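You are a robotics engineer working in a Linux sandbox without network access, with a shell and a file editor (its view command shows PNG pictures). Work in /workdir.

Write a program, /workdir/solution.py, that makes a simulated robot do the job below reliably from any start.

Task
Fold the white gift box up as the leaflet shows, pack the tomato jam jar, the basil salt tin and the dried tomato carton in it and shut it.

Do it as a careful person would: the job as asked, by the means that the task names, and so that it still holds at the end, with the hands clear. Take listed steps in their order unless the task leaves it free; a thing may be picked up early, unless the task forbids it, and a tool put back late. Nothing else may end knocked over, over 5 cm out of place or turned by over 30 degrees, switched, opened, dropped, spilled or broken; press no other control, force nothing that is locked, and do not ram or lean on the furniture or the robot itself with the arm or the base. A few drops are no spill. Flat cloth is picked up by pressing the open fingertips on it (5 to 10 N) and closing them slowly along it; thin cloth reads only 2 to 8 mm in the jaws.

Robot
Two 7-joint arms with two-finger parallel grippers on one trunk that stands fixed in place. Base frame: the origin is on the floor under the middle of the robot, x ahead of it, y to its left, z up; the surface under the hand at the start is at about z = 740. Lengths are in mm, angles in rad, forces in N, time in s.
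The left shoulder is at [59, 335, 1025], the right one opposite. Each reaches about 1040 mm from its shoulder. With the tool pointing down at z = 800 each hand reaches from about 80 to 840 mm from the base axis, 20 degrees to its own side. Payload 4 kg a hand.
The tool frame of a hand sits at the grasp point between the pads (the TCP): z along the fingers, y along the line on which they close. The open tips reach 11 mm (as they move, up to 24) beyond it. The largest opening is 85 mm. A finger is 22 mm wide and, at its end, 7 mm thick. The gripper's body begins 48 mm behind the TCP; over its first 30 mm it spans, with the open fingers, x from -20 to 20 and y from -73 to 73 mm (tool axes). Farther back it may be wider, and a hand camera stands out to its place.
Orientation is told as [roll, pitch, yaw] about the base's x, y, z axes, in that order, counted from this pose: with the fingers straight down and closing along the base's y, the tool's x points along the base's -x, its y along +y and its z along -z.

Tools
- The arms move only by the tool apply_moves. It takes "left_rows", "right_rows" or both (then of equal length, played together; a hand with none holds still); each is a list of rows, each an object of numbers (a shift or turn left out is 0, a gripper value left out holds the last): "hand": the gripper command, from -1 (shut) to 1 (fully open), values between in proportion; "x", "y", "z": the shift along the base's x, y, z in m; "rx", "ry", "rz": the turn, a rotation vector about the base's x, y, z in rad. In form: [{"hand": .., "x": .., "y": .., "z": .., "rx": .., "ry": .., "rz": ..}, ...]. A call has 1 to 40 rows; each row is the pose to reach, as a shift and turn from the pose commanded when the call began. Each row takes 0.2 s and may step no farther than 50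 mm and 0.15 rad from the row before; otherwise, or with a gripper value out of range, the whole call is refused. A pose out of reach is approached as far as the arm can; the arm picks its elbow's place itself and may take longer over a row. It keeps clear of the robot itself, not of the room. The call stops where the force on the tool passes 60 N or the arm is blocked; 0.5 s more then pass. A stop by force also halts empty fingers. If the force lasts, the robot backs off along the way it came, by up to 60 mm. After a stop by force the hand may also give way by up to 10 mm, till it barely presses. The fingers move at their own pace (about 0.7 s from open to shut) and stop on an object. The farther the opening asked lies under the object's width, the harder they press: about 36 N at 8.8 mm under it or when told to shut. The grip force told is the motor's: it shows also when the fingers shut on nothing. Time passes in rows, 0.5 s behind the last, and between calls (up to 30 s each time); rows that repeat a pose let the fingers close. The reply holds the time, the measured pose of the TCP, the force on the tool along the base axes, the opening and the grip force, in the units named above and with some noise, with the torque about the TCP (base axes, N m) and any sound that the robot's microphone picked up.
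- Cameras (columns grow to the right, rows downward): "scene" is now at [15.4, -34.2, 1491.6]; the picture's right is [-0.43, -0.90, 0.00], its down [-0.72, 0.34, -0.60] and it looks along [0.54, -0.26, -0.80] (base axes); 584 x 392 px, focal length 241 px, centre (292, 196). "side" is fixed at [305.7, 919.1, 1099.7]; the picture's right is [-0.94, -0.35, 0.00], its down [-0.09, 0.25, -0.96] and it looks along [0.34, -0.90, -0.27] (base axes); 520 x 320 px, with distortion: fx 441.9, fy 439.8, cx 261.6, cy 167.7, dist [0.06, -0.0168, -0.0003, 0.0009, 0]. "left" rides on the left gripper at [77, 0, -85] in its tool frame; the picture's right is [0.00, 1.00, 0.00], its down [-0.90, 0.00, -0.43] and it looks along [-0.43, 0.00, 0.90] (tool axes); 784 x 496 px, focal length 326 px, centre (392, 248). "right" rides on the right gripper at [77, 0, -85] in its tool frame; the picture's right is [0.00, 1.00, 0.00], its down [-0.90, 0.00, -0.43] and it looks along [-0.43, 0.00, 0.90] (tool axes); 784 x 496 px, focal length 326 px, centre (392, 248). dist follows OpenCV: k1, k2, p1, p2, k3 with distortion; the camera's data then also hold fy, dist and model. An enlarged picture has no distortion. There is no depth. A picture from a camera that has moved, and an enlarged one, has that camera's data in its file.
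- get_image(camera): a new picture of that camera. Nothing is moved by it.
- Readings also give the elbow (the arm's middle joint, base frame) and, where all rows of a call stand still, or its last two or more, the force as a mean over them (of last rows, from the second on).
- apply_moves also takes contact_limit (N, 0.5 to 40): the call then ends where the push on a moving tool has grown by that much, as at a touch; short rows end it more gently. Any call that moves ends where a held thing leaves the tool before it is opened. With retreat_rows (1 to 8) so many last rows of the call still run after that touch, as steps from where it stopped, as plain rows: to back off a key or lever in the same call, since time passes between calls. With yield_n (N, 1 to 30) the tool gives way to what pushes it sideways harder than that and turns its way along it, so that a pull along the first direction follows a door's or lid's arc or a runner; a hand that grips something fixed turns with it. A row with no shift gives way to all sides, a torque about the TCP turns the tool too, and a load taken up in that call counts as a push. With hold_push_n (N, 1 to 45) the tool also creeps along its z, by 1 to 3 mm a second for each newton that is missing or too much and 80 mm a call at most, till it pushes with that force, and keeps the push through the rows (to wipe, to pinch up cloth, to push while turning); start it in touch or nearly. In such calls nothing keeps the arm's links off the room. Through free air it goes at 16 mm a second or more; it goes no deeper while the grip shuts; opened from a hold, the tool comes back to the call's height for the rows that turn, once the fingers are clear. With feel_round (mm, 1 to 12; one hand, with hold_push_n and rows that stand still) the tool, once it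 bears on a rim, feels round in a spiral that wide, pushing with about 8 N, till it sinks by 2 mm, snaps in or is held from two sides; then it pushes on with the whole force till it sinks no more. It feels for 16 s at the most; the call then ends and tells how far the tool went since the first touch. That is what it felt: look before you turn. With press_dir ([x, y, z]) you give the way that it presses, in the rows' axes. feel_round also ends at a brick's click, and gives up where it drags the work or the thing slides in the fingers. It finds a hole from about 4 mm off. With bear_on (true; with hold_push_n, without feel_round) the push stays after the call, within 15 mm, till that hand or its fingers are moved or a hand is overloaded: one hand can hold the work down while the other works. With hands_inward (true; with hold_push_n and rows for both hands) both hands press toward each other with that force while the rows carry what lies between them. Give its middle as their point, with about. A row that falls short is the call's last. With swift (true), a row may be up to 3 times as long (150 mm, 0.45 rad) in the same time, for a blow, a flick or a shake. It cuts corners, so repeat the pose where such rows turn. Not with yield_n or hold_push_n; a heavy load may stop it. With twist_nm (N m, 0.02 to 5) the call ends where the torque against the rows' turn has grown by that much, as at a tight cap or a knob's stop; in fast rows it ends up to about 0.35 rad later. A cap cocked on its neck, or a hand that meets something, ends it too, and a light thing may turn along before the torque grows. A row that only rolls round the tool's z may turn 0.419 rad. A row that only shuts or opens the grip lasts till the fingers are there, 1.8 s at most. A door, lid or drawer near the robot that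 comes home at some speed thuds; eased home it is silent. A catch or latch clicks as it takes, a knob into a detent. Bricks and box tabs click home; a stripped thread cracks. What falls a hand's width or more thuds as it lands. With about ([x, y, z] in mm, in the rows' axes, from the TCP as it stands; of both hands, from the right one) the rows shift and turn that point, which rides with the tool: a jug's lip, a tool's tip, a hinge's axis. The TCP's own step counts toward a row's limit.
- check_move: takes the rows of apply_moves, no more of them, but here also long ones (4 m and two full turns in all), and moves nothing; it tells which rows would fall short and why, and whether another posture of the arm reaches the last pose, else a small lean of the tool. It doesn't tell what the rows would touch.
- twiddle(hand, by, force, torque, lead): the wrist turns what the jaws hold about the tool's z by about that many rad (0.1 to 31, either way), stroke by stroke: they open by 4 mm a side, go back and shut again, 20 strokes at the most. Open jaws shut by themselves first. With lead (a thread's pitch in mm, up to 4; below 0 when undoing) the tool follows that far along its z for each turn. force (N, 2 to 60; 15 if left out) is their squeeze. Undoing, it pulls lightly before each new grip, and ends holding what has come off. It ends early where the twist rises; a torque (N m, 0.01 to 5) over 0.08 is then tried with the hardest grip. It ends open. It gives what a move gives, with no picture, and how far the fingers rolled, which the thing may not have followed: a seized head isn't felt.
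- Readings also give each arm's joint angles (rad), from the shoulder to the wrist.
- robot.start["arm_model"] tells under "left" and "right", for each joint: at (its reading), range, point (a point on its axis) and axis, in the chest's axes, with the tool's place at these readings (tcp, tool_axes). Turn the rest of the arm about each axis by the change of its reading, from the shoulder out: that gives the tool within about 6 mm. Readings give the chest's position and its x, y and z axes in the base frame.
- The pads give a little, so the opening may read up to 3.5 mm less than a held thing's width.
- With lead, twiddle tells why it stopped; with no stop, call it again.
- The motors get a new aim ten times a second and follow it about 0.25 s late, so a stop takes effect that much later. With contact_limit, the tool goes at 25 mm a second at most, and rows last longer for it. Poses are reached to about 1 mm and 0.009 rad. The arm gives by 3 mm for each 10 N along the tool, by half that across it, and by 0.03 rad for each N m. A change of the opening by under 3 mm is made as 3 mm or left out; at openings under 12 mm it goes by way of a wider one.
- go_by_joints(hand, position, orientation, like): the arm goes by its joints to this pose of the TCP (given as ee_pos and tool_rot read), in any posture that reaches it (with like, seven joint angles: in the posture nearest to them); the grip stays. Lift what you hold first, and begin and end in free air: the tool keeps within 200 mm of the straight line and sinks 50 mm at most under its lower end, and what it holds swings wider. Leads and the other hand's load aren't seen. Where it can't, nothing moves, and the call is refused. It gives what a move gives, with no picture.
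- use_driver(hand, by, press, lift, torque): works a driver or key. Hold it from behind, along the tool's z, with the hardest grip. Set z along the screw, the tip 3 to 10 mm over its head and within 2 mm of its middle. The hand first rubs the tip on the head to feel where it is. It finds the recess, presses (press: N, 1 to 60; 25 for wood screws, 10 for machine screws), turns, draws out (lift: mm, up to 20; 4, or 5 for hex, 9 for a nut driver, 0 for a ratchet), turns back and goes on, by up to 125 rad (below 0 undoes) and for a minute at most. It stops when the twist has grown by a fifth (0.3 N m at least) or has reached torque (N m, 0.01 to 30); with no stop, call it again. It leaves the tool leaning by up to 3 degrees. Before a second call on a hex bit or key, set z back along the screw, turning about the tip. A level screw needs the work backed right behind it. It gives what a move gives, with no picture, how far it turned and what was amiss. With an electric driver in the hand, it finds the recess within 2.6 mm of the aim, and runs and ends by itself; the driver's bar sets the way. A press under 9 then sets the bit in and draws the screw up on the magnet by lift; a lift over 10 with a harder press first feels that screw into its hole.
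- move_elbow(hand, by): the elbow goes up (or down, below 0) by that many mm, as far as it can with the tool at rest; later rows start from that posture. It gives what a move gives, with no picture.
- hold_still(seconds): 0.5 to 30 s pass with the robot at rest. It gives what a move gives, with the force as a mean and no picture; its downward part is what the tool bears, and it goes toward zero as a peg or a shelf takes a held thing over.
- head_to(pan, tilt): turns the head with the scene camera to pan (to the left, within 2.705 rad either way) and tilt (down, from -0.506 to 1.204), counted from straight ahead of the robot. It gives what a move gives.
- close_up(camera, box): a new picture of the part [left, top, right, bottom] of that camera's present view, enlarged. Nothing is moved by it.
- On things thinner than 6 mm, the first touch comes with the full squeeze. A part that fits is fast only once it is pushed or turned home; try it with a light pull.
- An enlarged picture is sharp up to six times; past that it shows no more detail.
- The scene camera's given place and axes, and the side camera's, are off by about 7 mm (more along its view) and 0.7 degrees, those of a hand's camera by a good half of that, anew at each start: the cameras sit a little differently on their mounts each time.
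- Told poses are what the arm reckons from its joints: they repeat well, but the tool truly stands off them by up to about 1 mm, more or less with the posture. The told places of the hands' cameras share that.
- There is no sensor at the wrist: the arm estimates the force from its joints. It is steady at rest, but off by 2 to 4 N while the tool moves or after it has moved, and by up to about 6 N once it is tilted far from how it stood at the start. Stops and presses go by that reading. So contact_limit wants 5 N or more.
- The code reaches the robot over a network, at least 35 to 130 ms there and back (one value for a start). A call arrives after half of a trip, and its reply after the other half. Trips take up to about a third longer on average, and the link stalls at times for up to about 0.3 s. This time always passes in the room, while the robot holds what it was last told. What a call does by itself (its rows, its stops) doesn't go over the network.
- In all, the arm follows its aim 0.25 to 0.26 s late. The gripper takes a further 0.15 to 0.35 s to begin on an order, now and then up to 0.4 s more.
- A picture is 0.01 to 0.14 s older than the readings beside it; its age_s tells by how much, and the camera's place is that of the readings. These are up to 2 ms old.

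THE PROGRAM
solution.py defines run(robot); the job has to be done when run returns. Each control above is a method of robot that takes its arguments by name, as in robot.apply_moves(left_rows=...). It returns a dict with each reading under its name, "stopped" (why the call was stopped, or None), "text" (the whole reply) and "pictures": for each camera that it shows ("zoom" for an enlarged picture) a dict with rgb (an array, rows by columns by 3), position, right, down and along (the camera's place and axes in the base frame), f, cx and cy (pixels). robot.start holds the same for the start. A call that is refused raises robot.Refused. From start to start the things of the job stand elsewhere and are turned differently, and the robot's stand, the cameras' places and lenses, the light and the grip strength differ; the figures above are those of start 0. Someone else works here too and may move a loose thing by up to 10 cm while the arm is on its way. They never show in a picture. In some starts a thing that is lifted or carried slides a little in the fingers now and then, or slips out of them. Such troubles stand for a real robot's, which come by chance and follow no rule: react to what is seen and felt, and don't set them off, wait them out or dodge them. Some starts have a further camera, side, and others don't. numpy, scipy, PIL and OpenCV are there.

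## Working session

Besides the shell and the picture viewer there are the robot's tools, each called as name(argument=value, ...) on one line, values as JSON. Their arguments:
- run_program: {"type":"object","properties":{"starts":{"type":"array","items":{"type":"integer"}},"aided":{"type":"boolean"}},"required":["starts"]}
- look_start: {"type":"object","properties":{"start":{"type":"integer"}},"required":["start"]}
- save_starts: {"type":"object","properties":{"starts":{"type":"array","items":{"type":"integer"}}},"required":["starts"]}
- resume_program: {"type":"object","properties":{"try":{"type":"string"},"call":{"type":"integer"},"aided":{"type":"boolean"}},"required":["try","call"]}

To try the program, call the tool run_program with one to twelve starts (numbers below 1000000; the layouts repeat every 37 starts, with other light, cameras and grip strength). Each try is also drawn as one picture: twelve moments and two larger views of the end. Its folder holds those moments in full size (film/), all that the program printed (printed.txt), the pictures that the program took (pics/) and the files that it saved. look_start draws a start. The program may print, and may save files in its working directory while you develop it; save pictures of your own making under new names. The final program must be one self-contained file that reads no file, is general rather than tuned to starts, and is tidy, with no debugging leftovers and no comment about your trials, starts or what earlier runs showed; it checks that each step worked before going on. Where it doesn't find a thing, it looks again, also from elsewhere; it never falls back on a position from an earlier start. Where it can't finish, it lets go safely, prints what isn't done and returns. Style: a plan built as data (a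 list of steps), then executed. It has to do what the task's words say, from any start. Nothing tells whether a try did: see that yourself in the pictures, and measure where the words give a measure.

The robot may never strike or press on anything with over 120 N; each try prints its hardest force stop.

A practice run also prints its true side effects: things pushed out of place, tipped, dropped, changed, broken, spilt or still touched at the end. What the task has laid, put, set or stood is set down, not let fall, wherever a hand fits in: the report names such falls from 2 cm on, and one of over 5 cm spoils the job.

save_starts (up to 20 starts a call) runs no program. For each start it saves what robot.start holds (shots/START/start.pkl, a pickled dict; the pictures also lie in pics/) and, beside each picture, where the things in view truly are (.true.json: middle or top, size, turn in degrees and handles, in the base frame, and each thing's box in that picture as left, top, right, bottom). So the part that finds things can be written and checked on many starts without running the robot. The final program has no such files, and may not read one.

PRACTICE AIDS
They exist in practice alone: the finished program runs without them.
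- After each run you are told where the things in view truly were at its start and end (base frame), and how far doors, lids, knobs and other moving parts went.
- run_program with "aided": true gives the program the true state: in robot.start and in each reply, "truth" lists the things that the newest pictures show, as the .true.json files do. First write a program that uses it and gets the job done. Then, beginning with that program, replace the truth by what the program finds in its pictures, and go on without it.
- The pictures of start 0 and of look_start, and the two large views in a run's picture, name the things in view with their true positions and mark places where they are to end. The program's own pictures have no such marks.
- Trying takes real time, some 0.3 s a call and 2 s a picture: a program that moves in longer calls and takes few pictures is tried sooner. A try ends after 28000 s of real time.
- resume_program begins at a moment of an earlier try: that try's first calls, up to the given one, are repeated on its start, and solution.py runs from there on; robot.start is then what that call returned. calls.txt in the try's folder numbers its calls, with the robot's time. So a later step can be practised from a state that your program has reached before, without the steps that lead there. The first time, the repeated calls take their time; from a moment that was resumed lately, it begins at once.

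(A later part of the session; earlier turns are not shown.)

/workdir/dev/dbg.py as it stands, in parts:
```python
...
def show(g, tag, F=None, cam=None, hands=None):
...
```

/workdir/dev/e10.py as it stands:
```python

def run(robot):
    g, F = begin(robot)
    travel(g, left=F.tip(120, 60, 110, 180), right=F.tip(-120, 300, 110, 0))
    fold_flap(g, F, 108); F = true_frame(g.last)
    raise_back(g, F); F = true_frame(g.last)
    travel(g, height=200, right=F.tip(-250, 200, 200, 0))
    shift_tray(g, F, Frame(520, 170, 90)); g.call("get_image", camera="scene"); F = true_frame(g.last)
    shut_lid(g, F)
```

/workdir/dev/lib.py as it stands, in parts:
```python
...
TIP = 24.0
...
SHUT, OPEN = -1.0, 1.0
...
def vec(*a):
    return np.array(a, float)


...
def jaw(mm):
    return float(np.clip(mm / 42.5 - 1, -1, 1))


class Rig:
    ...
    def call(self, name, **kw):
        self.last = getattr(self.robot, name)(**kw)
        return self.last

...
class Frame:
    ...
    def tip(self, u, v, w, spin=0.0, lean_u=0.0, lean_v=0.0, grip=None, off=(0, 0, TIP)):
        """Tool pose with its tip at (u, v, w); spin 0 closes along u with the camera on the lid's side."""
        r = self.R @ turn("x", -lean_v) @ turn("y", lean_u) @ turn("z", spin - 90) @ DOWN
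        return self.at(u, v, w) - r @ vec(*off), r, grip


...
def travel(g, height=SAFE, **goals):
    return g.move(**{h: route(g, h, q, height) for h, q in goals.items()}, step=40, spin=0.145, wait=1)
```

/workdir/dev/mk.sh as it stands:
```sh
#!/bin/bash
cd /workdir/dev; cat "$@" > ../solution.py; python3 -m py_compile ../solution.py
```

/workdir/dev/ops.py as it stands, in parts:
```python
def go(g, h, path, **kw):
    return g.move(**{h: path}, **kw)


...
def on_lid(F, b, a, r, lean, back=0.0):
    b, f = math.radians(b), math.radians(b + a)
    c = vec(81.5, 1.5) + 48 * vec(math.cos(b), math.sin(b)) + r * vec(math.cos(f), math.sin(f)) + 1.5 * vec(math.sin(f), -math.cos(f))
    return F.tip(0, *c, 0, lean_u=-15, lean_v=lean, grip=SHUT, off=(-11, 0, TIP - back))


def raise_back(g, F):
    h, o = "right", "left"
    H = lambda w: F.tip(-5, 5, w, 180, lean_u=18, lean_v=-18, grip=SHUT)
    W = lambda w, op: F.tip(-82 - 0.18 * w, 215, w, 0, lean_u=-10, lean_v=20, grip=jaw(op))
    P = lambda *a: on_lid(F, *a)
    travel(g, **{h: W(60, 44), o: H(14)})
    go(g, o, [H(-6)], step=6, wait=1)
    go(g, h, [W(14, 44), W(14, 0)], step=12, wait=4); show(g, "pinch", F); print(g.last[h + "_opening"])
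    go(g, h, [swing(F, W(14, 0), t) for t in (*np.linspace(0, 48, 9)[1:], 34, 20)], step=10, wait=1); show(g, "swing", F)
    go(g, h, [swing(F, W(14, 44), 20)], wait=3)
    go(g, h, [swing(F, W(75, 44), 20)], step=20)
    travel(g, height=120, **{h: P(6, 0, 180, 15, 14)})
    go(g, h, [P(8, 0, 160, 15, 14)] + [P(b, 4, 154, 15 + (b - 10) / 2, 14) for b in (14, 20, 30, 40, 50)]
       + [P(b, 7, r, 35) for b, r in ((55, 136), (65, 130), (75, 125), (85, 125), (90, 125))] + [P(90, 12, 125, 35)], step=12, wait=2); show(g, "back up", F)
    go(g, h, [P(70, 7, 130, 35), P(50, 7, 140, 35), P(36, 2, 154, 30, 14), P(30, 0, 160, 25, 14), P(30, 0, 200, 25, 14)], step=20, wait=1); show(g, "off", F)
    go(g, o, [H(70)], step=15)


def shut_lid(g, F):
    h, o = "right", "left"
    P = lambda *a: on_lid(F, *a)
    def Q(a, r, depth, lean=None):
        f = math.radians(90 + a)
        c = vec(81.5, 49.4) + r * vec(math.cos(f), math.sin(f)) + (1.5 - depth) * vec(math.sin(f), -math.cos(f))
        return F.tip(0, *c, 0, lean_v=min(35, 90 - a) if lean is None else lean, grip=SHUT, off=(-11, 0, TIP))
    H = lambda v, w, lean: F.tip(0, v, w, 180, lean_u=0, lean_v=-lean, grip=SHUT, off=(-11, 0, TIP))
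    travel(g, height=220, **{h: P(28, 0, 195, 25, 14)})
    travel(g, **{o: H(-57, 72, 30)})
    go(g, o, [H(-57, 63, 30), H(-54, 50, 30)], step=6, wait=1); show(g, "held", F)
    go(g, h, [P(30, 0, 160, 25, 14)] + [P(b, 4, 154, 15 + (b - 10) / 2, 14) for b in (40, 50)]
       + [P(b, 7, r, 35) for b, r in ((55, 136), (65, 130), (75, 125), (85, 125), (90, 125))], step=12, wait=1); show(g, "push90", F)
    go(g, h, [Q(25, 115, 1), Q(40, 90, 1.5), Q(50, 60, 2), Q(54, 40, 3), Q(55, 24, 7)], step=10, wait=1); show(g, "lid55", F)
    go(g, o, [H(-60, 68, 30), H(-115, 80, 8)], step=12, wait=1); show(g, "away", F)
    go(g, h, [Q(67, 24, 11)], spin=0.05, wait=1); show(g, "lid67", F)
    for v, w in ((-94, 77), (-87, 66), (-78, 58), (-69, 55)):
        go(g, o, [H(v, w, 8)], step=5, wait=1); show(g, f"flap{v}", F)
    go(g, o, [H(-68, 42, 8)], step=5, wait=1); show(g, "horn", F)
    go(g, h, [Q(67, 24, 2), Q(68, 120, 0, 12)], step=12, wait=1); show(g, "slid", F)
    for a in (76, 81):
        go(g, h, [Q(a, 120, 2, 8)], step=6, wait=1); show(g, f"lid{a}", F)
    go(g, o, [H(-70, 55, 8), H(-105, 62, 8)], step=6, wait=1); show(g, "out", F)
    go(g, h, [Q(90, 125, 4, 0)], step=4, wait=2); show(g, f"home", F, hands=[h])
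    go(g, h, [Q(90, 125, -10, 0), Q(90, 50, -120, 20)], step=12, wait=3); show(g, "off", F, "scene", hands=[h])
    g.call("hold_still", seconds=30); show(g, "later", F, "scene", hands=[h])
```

```bash
cd /workdir/dev
python3 - <<'EOF'
s=open('ops.py').read()
s=s.replace("W = lambda w, op: F.tip(-82 - 0.18 * w, 215, w, 0, lean_u=-10, lean_v=20, grip=jaw(op))","W = lambda w, op: F.tip(-82 + 0.07 * w, 215, w, 0, lean_u=4, lean_v=20, grip=jaw(op))")
s=s.replace("44)","36)")
s=s.replace("H = lambda v, w, lean: F.tip(0, v, w, 180, lean_u=0,","H = lambda v, w, lean: F.tip(0, v, w, 180, lean_u=12,")
s=s.replace("return F.tip(0, *c, 0, lean_v=min(35, 90 - a)","return F.tip(0, *c, 0, lean_u=-12, lean_v=min(35, 90 - a)")
s=s.replace("H(-57, 72, 30)","H(-70, 68, 24)").replace("[H(-57, 63, 30), H(-54, 50, 30)]","[H(-70, 57, 24), H(-66, 45, 24)]").replace("H(-60, 68, 30)","H(-72, 63, 24)")
s=s.replace("Q(68, 120, 0, 12)","Q(68, 115, 0, 20)").replace("Q(a, 120, 2, 8)","Q(a, 115, 2, 15)")
open('ops.py','w').write(s)
EOF
./mk.sh lib.py dbg.py ops.py e10.py
```

```text
(no output)
```

resume_program(try="runs/034_start4", call=89, aided=true)

```text
start 4: the program ran to its end; ended at 408 s after 50 calls; force stops 0; side effects: gift lid is still touched; picture: runs/046_start4/film.png
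truly, at the start (base frame, mm): white gift box middle [597.0, 168.0, 741.0], turned 64.0 degrees; tomato jam jar middle [598.0, -97.0, 759.0], turned 9.0 degrees; white gift box inside top [596.0, 168.0, 743.0], turned 64.0 degrees; basil salt tin middle [475.0, -203.0, 753.0], turned -123.0 degrees; dried tomato carton middle [805.0, -182.0, 753.0], turned 0.0 degrees; white gift box back wall middle [502.0, 214.0, 741.0], turned to -0.0 degrees (shut 90.0, open 0.0); white gift box lid middle [412.0, 257.0, 741.0], turned to 0.0 degrees (shut 90.0, open 0.0); white gift box right back ear middle [551.0, 313.0, 741.0], turned to 0.0 degrees (shut 90.0, open 0.0); white gift box right lid wing middle [452.0, 349.0, 741.0], turned to 0.0 degrees (shut 90.0, open 0.0); white gift box left lid wing middle [365.0, 168.0, 741.0], turned to 0.0 degrees (shut 90.0, open 0.0); white gift box left back ear middle [455.0, 114.0, 741.0], turned to 0.0 degrees (shut 90.0, open 0.0); white gift box lid flap middle [325.0, 299.0, 741.0], turned to 0.0 degrees (shut 90.0, open 0.0); white gift box right side middle [645.0, 267.0, 741.0], turned to 0.0 degrees (shut 90.0, open 0.0); white gift box left side middle [549.0, 68.0, 741.0], turned to 0.0 degrees (shut 90.0, open 0.0); white gift box front wall middle [693.0, 122.0, 741.0], turned to -0.0 degrees (shut 90.0, open 0.0); white gift box right front ear middle [742.0, 221.0, 741.0], turned to -0.0 degrees (shut 90.0, open 0.0)
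truly, at the end (base frame, mm): white gift box middle [521.0, 170.0, 742.0], turned 90.0 degrees; tomato jam jar middle [598.0, -97.0, 759.0], turned 9.0 degrees; white gift box inside top [519.0, 170.0, 743.0], turned 90.0 degrees; basil salt tin middle [475.0, -203.0, 753.0], turned -123.0 degrees; dried tomato carton middle [805.0, -182.0, 753.0], turned 0.0 degrees; white gift box lid flap middle [512.0, 170.0, 924.0], turned to 35.3 degrees (shut 90.0, open 0.0); white gift box wall top middle [599.0, 170.0, 790.0], turned to 76.7 degrees (shut 90.0, open 0.0); white gift box front wall middle [602.0, 170.0, 766.0], turned to 89.6 degrees (shut 90.0, open 0.0); white gift box inner wall middle [595.0, 170.0, 767.0], turned to 102.2 degrees (shut 90.0, open 0.0); white gift box lid middle [456.0, 170.0, 850.0], turned to 58.2 degrees (shut 90.0, open 0.0); white gift box left lid wing middle [473.0, 89.0, 843.0], turned to 92.2 degrees (shut 90.0, open 0.0); white gift box right lid wing middle [473.0, 252.0, 843.0], turned to 91.7 degrees (shut 90.0, open 0.0); white gift box right side middle [521.0, 257.0, 766.0], turned to 89.6 degrees (shut 90.0, open 0.0); white gift box left side middle [521.0, 84.0, 766.0], turned to 89.4 degrees (shut 90.0, open 0.0); white gift box back wall middle [428.0, 170.0, 763.0], turned to 62.2 degrees (shut 90.0, open 0.0); white gift box left back ear middle [442.0, 111.0, 766.0], turned to 88.3 degrees (shut 90.0, open 0.0)
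truly, parts that move: white gift box back wall turns from 90 (shut) to 0 (open) degrees: -0 at the start, -0.1 to 90.6 on the way, 62.2 at the end; white gift box lid turns from 90 (shut) to 0 (open) degrees: 0 at the start, -1.9 to 90.6 on the way, 58.2 at the end; white gift box right back ear turns from 90 (shut) to 0 (open) degrees: 0 at the start, 0 to 91.1 on the way, 89.4 at the end; white gift box right lid wing turns from 90 (shut) to 0 (open) degrees: 0 at the start, 0 to 92.3 on the way, 91.7 at the end; white gift box left lid wing turns from 90 (shut) to 0 (open) degrees: 0 at the start, 0 to 93.6 on the way, 92.2 at the end; white gift box left back ear turns from 90 (shut) to 0 (open) degrees: 0 at the start, 0 to 91.6 on the way, 88.3 at the end; white gift box lid flap turns from 90 (shut) to 0 (open) degrees: 0 at the start, 0 to 99.3 on the way, 35.3 at the end; white gift box right side turns from 90 (shut) to 0 (open) degrees: 0 at the start, 0 to 89.6 on the way, 89.6 at the end
.0,0 BW=22 LID=-2
[back up] t=310.9 Ltip=[-5.2,3.4,6.1] e=12.2 f=[3,4,21] Rtip=[0.2,65.2,166.1] e=0.8 f=[2,2,1] box=[608.0,169.0,741.0],91.0,0 BW=91 LID=12
[off] t=314.9 Ltip=[-5.2,3.3,6.0] e=12.2 f=[2,4,21] Rtip=[3.9,300.8,106.9] e=0.6 f=[2,0,0] box=[608.0,169.0,741.0],91.0,0 BW=36 LID=0
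pinch 9.6
[held] t=342.9 Ltip=[-0.0,-79.5,51.4] e=11.5 f=[0,-1,17] Rtip=[3.9,300.2,96.7] e=1.0 f=[2,0,2] box=[519.0,169.0,741.0],90.0,0 WT=77 IW=102
[push90] t=348.5 Ltip=[-0.1,-79.8,51.4] e=11.6 f=[0,0,18] Rtip=[0.3,76.1,166.8] e=1.0 f=[2,2,1] box=[519.0,169.0,742.0],90.0,0 BW=90 LID=7
[lid55] t=352.7 Ltip=[-0.1,-79.7,51.3] e=11.4 f=[0,0,17] Rtip=[2.3,66.3,60.8] e=8.7 f=[2,1,15] box=[519.0,169.0,741.0],90.0,0 LID=58
[away] t=354.7 Ltip=[-0.3,-125.2,78.4] e=0.8 f=[-1,1,1] Rtip=[2.4,66.5,60.7] e=8.6 f=[2,1,16] box=[519.0,169.0,741.0],90.0,0 
[lid67] t=356.4 Ltip=[-0.3,-125.3,78.5] e=0.7 f=[-1,0,1] Rtip=[2.6,64.5,55.8] e=10.3 f=[0,3,17] box=[519.0,169.0,741.0],90.0,0 LID=82
[flap-94] t=358.2 Ltip=[0.5,-105.2,75.7] e=0.6 f=[-1,-1,1] Rtip=[2.7,64.4,55.6] e=10.1 f=[0,3,17] box=[519.0,169.0,741.0],90.0,0 LID=84
[flap-87] t=359.6 Ltip=[-0.3,-98.0,64.3] e=0.3 f=[-1,-1,0] Rtip=[2.7,64.4,55.6] e=10.1 f=[0,3,17] box=[519.0,169.0,741.0],90.0,0 FL=50
[flap-78] t=361.0 Ltip=[0.1,-89.7,57.3] e=1.1 f=[-1,-3,2] Rtip=[2.7,64.4,55.6] e=10.1 f=[0,3,17] box=[519.0,170.0,741.0],90.0,0 FL=48
[flap-69] t=362.2 Ltip=[0.2,-85.4,57.7] e=6.7 f=[-1,-10,5] Rtip=[3.0,67.3,55.4] e=10.1 f=[-1,6,19] box=[519.0,170.0,741.0],90.0,0 LBE=89 RBE=89 FW=90 BW=87 LID=89 FL=38
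[horn] t=363.6 Ltip=[0.5,-85.6,54.1] e=15.1 f=[0,-5,18] Rtip=[3.0,67.2,55.2] e=9.9 f=[0,5,18] box=[519.0,170.0,741.0],90.0,0 FW=90 LID=90 FL=16
[slid] t=366.1 Ltip=[0.5,-85.6,54.0] e=15.0 f=[0,-5,19] Rtip=[0.2,-15.1,89.8] e=0.9 f=[1,1,0] box=[519.0,170.0,741.0],90.0,0 
[lid76] t=367.5 Ltip=[0.5,-85.6,54.0] e=15.0 f=[0,-5,18] Rtip=[0.4,-20.5,73.5] e=1.0 f=[0,2,2] box=[519.0,170.0,741.0],90.0,0 
[lid81] t=368.7 Ltip=[0.5,-85.5,54.0] e=15.0 f=[0,-5,19] Rtip=[-0.2,-22.1,63.2] e=1.0 f=[0,2,3] box=[519.0,170.0,741.0],90.0,0 
[out] t=371.3 Ltip=[0.2,-115.8,60.1] e=0.5 f=[0,1,1] Rtip=[0.3,-22.6,63.7] e=1.1 f=[0,2,3] box=[515.0,170.0,741.0],90.0,0 LID=88 FL=34
[home] t=373.4 Rtip=[1.8,-32.5,55.1] e=8.4 f=[-3,6,13] box=[520.0,171.0,741.0],90.0,0 BW=91 FL=15
[off] t=377.4 Rtip=[-0.2,40.8,166.7] e=1.2 f=[2,0,0] box=[521.0,170.0,741.0],90.0,0 LBE=88 BW=62 LID=58 FL=35
[later] t=408.1 Rtip=[-0.2,40.7,166.5] e=1.3 f=[1,0,0] box=[521.0,170.0,742.0],90.0,0
```

```bash
cd /workdir/dev; tail -24 ../runs/046_start4/calls.txt | head -8; python3 - <<'EOF'
s=open('ops.py').read()
i=s.index('def shut_lid(')
s=s[:i]+'''def shut_lid(g, F, skip=False):
    h, o = "right", "left"
    P = lambda *a: on_lid(F, *a)
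    def Q(a, r, depth, lean):
        f = math.radians(90 + a)
        c = vec(81.5, 49.4) + r * vec(math.cos(f), math.sin(f)) + (1.5 - depth) * vec(math.sin(f), -math.cos(f))
        return F.tip(0, *c, 0, lean_u=-12, lean_v=lean, grip=SHUT, off=(-11 if lean <= 90 - a else 11, 0, TIP + 1.4))
    H = lambda v, w, lean: F.tip(0, v, w, 180, lean_u=12, lean_v=-lean, grip=SHUT, off=(-11, 0, TIP))
    if not skip:
        travel(g, height=220, **{h: P(28, 0, 195, 25, 14)})
        travel(g, **{o: H(-70, 68, 24)})
        go(g, o, [H(-70, 57, 24), H(-66, 45, 24)], step=6, wait=1); show(g, "held", F)
        go(g, h, [P(30, 0, 160, 25, 14)] + [P(b, 4, 154, 15 + (b - 10) / 2, 14) for b in (40, 50)]
           + [P(b, 7, r, 35) for b, r in ((55, 136), (65, 130), (75, 125), (85, 125), (90, 125))], step=12, wait=1); show(g, "push90", F)
    else:
        g.cmd[o] = H(-66, 45, 24)[:2]
    go(g, h, [Q(25, 115, 1, 35), Q(40, 90, 1, 30), Q(50, 60, 2, 25), Q(54, 40, 2, 20)], step=10, wait=1); show(g, "lid54", F)
    go(g, o, [H(-72, 63, 24), H(-115, 80, 8)], step=12, wait=1); show(g, "away", F)
    go(g, h, [Q(66, 40, 2, 15)], step=4, wait=1); show(g, "lid66", F)
    for v, w in ((-94, 79), (-87, 68), (-78, 60), (-69, 56)):
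        go(g, o, [H(v, w, 8)], step=5, wait=1); show(g, f"flap{v}", F)
    go(g, o, [H(-68, 42, 8)], step=5, wait=1); show(g, "horn", F)
    go(g, h, [Q(66, 40, 0, 15), Q(67, 110, 0, 20)], step=12, wait=1); show(g, "slid", F)
    for a in (76, 81):
        go(g, h, [Q(a, 92, 2, 16)], step=6, wait=1); show(g, f"lid{a}", F)
    go(g, o, [H(-70, 55, 8), H(-105, 62, 8)], step=6, wait=1); show(g, "out", F)
    go(g, h, [Q(90, 100, 4, 10)], step=4, wait=2); show(g, f"home", F, hands=[h])
    go(g, h, [Q(90, 100, -10, 10), Q(90, -100, -170, 10)], step=15, wait=3); show(g, "off", F, "scene", hands=[h])
    g.call("hold_still", seconds=30); show(g, "later", F, "scene", hands=[h])
'''
open('ops.py','w').write(s)
EOF
cat > e10.py <<'EOF'

def run(robot):
    g = Rig(robot); F = Frame(519, 169, 90)
    shut_lid(g, F, True)
EOF
./mk.sh lib.py dbg.py ops.py e10.py
```

```text
116 331.9 s apply_moves
117 333.0 s apply_moves
118 333.1 s get_image
119 337.3 s apply_moves
120 341.1 s apply_moves
121 342.9 s apply_moves
122 348.5 s apply_moves
123 352.7 s apply_moves
```

resume_program(try="runs/046_start4", call=122, aided=true)

```text
start 4: the program ran to its end; ended at 408 s after 17 calls; force stops 0; side effects: none; picture: runs/047_start4/film.png
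truly, at the start (base frame, mm): white gift box middle [597.0, 168.0, 741.0], turned 64.0 degrees; tomato jam jar middle [598.0, -97.0, 759.0], turned 9.0 degrees; white gift box inside top [596.0, 168.0, 743.0], turned 64.0 degrees; basil salt tin middle [475.0, -203.0, 753.0], turned -123.0 degrees; dried tomato carton middle [805.0, -182.0, 753.0], turned 0.0 degrees; white gift box back wall middle [502.0, 214.0, 741.0], turned to -0.0 degrees (shut 90.0, open 0.0); white gift box lid middle [412.0, 257.0, 741.0], turned to 0.0 degrees (shut 90.0, open 0.0); white gift box right back ear middle [551.0, 313.0, 741.0], turned to 0.0 degrees (shut 90.0, open 0.0); white gift box right lid wing middle [452.0, 349.0, 741.0], turned to 0.0 degrees (shut 90.0, open 0.0); white gift box left lid wing middle [365.0, 168.0, 741.0], turned to 0.0 degrees (shut 90.0, open 0.0); white gift box left back ear middle [455.0, 114.0, 741.0], turned to 0.0 degrees (shut 90.0, open 0.0); white gift box lid flap middle [325.0, 299.0, 741.0], turned to 0.0 degrees (shut 90.0, open 0.0); white gift box right side middle [645.0, 267.0, 741.0], turned to 0.0 degrees (shut 90.0, open 0.0); white gift box left side middle [549.0, 68.0, 741.0], turned to 0.0 degrees (shut 90.0, open 0.0); white gift box front wall middle [693.0, 122.0, 741.0], turned to -0.0 degrees (shut 90.0, open 0.0); white gift box right front ear middle [742.0, 221.0, 741.0], turned to -0.0 degrees (shut 90.0, open 0.0)
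truly, at the end (base frame, mm): white gift box middle [528.0, 169.0, 741.0], turned 90.0 degrees; tomato jam jar middle [598.0, -97.0, 759.0], turned 9.0 degrees; white gift box inside top [526.0, 169.0, 743.0], turned 90.0 degrees; basil salt tin middle [475.0, -203.0, 753.0], turned -123.0 degrees; dried tomato carton middle [805.0, -182.0, 753.0], turned 0.0 degrees; white gift box wall top middle [606.0, 169.0, 790.0], turned to 77.3 degrees (shut 90.0, open 0.0); white gift box front wall middle [609.0, 169.0, 766.0], turned to 89.6 degrees (shut 90.0, open 0.0); white gift box inner wall middle [602.0, 169.0, 767.0], turned to 101.6 degrees (shut 90.0, open 0.0); white gift box lid flap middle [598.0, 169.0, 765.0], turned to 85.5 degrees (shut 90.0, open 0.0); white gift box lid middle [520.0, 169.0, 787.0], turned to 94.2 degrees (shut 90.0, open 0.0); white gift box right lid wing middle [523.0, 250.0, 769.0], turned to 92.2 degrees (shut 90.0, open 0.0); white gift box right side middle [527.0, 255.0, 766.0], turned to 89.6 degrees (shut 90.0, open 0.0); white gift box left lid wing middle [524.0, 88.0, 769.0], turned to 92.6 degrees (shut 90.0, open 0.0); white gift box left side middle [528.0, 82.0, 766.0], turned to 89.5 degrees (shut 90.0, open 0.0); white gift box back wall middle [445.0, 168.0, 766.0], turned to 87.5 degrees (shut 90.0, open 0.0); white gift box right back ear middle [449.0, 228.0, 766.0], turned to 89.4 degrees (shut 90.0, open 0.0)
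truly, parts that move: white gift box back wall turns from 90 (shut) to 0 (open) degrees: -0 at the start, -0.1 to 90.6 on the way, 87.5 at the end; white gift box lid turns from 90 (shut) to 0 (open) degrees: 0 at the start, -1.9 to 94.2 on the way, 94.2 at the end; white gift box right back ear turns from 90 (shut) to 0 (open) degrees: 0 at the start, 0 to 91.1 on the way, 89.4 at the end; white gift box right lid wing turns from 90 (shut) to 0 (open) degrees: 0 at the start, 0 to 92.3 on the way, 92.2 at the end; white gift box left lid wing turns from 90 (shut) to 0 (open) degrees: 0 at the start, 0 to 93.6 on the way, 92.6 at the end; white gift box left back ear turns from 90 (shut) to 0 (open) degrees: 0 at the start, 0 to 91.7 on the way, 89.4 at the end; white gift box lid flap turns from 90 (shut) to 0 (open) degrees: 0 at the start, 0 to 107.3 on the way, 85.5 at the end; white gift box right side turns from 90 (shut) to 0 (open) degrees: 0 at the start, 0 to 89.6 on the way, 89.6 at the end
[lid54] t=352.1 Ltip=[-0.2,-79.8,51.3] e=11.5 f=[0,0,18] Rtip=[-0.4,59.5,71.5] e=1.4 f=[1,1,5] box=[519.0,169.0,741.0],90.0,0 LS=89 LBE=92 RBE=91 FW=90 WT=77 IW=102 BW=91 LID=53 FL=51 LW=93 RW=92
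[away] t=354.1 Ltip=[0.4,-126.2,78.4] e=0.5 f=[0,1,1] Rtip=[-0.5,59.0,70.9] e=1.0 f=[1,0,5] box=[519.0,169.0,741.0],90.0,0 LID=54
[lid66] t=355.4 Ltip=[0.2,-126.2,78.4] e=0.4 f=[0,1,1] Rtip=[-0.9,55.6,64.9] e=1.4 f=[1,1,5] box=[520.0,169.0,741.0],90.0,0 LID=64
[flap-94] t=357.2 Ltip=[-0.1,-105.0,77.6] e=0.2 f=[-1,-1,2] Rtip=[-0.9,55.5,64.7] e=1.2 f=[1,1,4] box=[520.0,169.0,741.0],90.0,0 
[flap-87] t=358.6 Ltip=[0.0,-98.4,66.3] e=0.6 f=[0,0,2] Rtip=[-0.9,55.9,64.7] e=1.2 f=[1,1,5] box=[520.0,169.0,741.0],90.0,0 FL=66
[flap-78] t=360.0 Ltip=[0.3,-89.2,58.4] e=0.4 f=[-1,-1,1] Rtip=[-0.5,56.6,64.7] e=1.4 f=[1,2,5] box=[520.0,169.0,741.0],90.0,0 BW=89 LID=66 FL=82
[flap-69] t=361.2 Ltip=[0.3,-79.6,54.4] e=0.4 f=[0,-3,0] Rtip=[-0.4,57.0,64.8] e=1.7 f=[1,3,5] box=[520.0,169.0,741.0],90.0,0 FL=96
[horn] t=362.5 Ltip=[0.2,-80.4,51.6] e=11.3 f=[1,1,17] Rtip=[-0.5,56.7,64.4] e=1.3 f=[2,3,3] box=[520.0,169.0,742.0],90.0,0 LID=67
[slid] t=364.7 Ltip=[0.2,-81.2,51.4] e=11.2 f=[2,0,18] Rtip=[0.1,-7.7,92.5] e=1.4 f=[1,4,3] box=[521.0,169.0,742.0],90.0,0 RS=90 BW=91 LID=65 FL=98
[lid76] t=366.3 Ltip=[0.1,-81.1,51.4] e=11.2 f=[2,-1,18] Rtip=[-1.3,-18.7,77.0] e=1.9 f=[1,2,3] box=[521.0,169.0,741.0],90.0,0 LID=75 FL=105
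[lid81] t=367.4 Ltip=[0.1,-81.1,51.4] e=11.2 f=[2,-1,18] Rtip=[-1.0,-20.2,70.2] e=2.7 f=[-1,3,6] box=[521.0,169.0,741.0],90.0,0 LID=79 FL=107
[out] t=370.0 Ltip=[-0.0,-115.5,59.9] e=0.6 f=[-1,0,0] Rtip=[-0.0,-20.2,67.8] e=0.6 f=[1,1,2] box=[523.0,170.0,741.0],90.0,0 BW=87 LID=84 FL=92
[home] t=372.2 Rtip=[-0.6,-29.4,50.4] e=0.5 f=[1,2,2] box=[528.0,169.0,741.0],90.0,0 LBE=89 LID=94 FL=86
[off] t=377.2 Rtip=[-0.6,170.6,223.7] e=0.6 f=[1,0,1] box=[528.0,169.0,741.0],90.0,0 RBE=89
[later] t=407.9 Rtip=[-0.6,170.6,223.6] e=0.7 f=[1,0,1] box=[528.0,169.0,741.0],90.0,0
```

View /workdir/runs/047_start4/film.png

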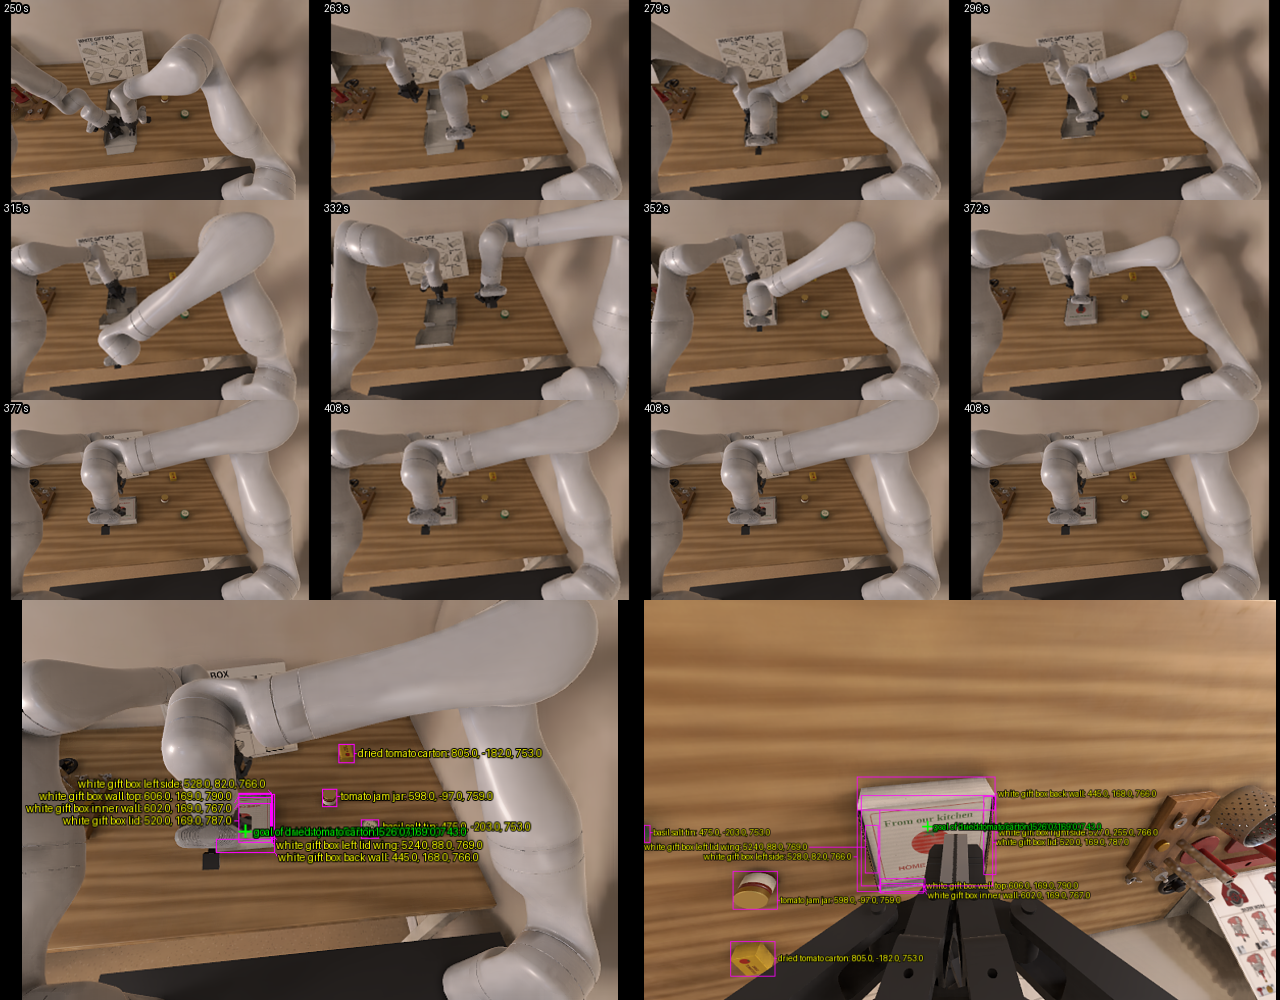

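```bash
cd /workdir; cp dev/ops.py dev/ops_ok47.py
```

```text
(no output)
```

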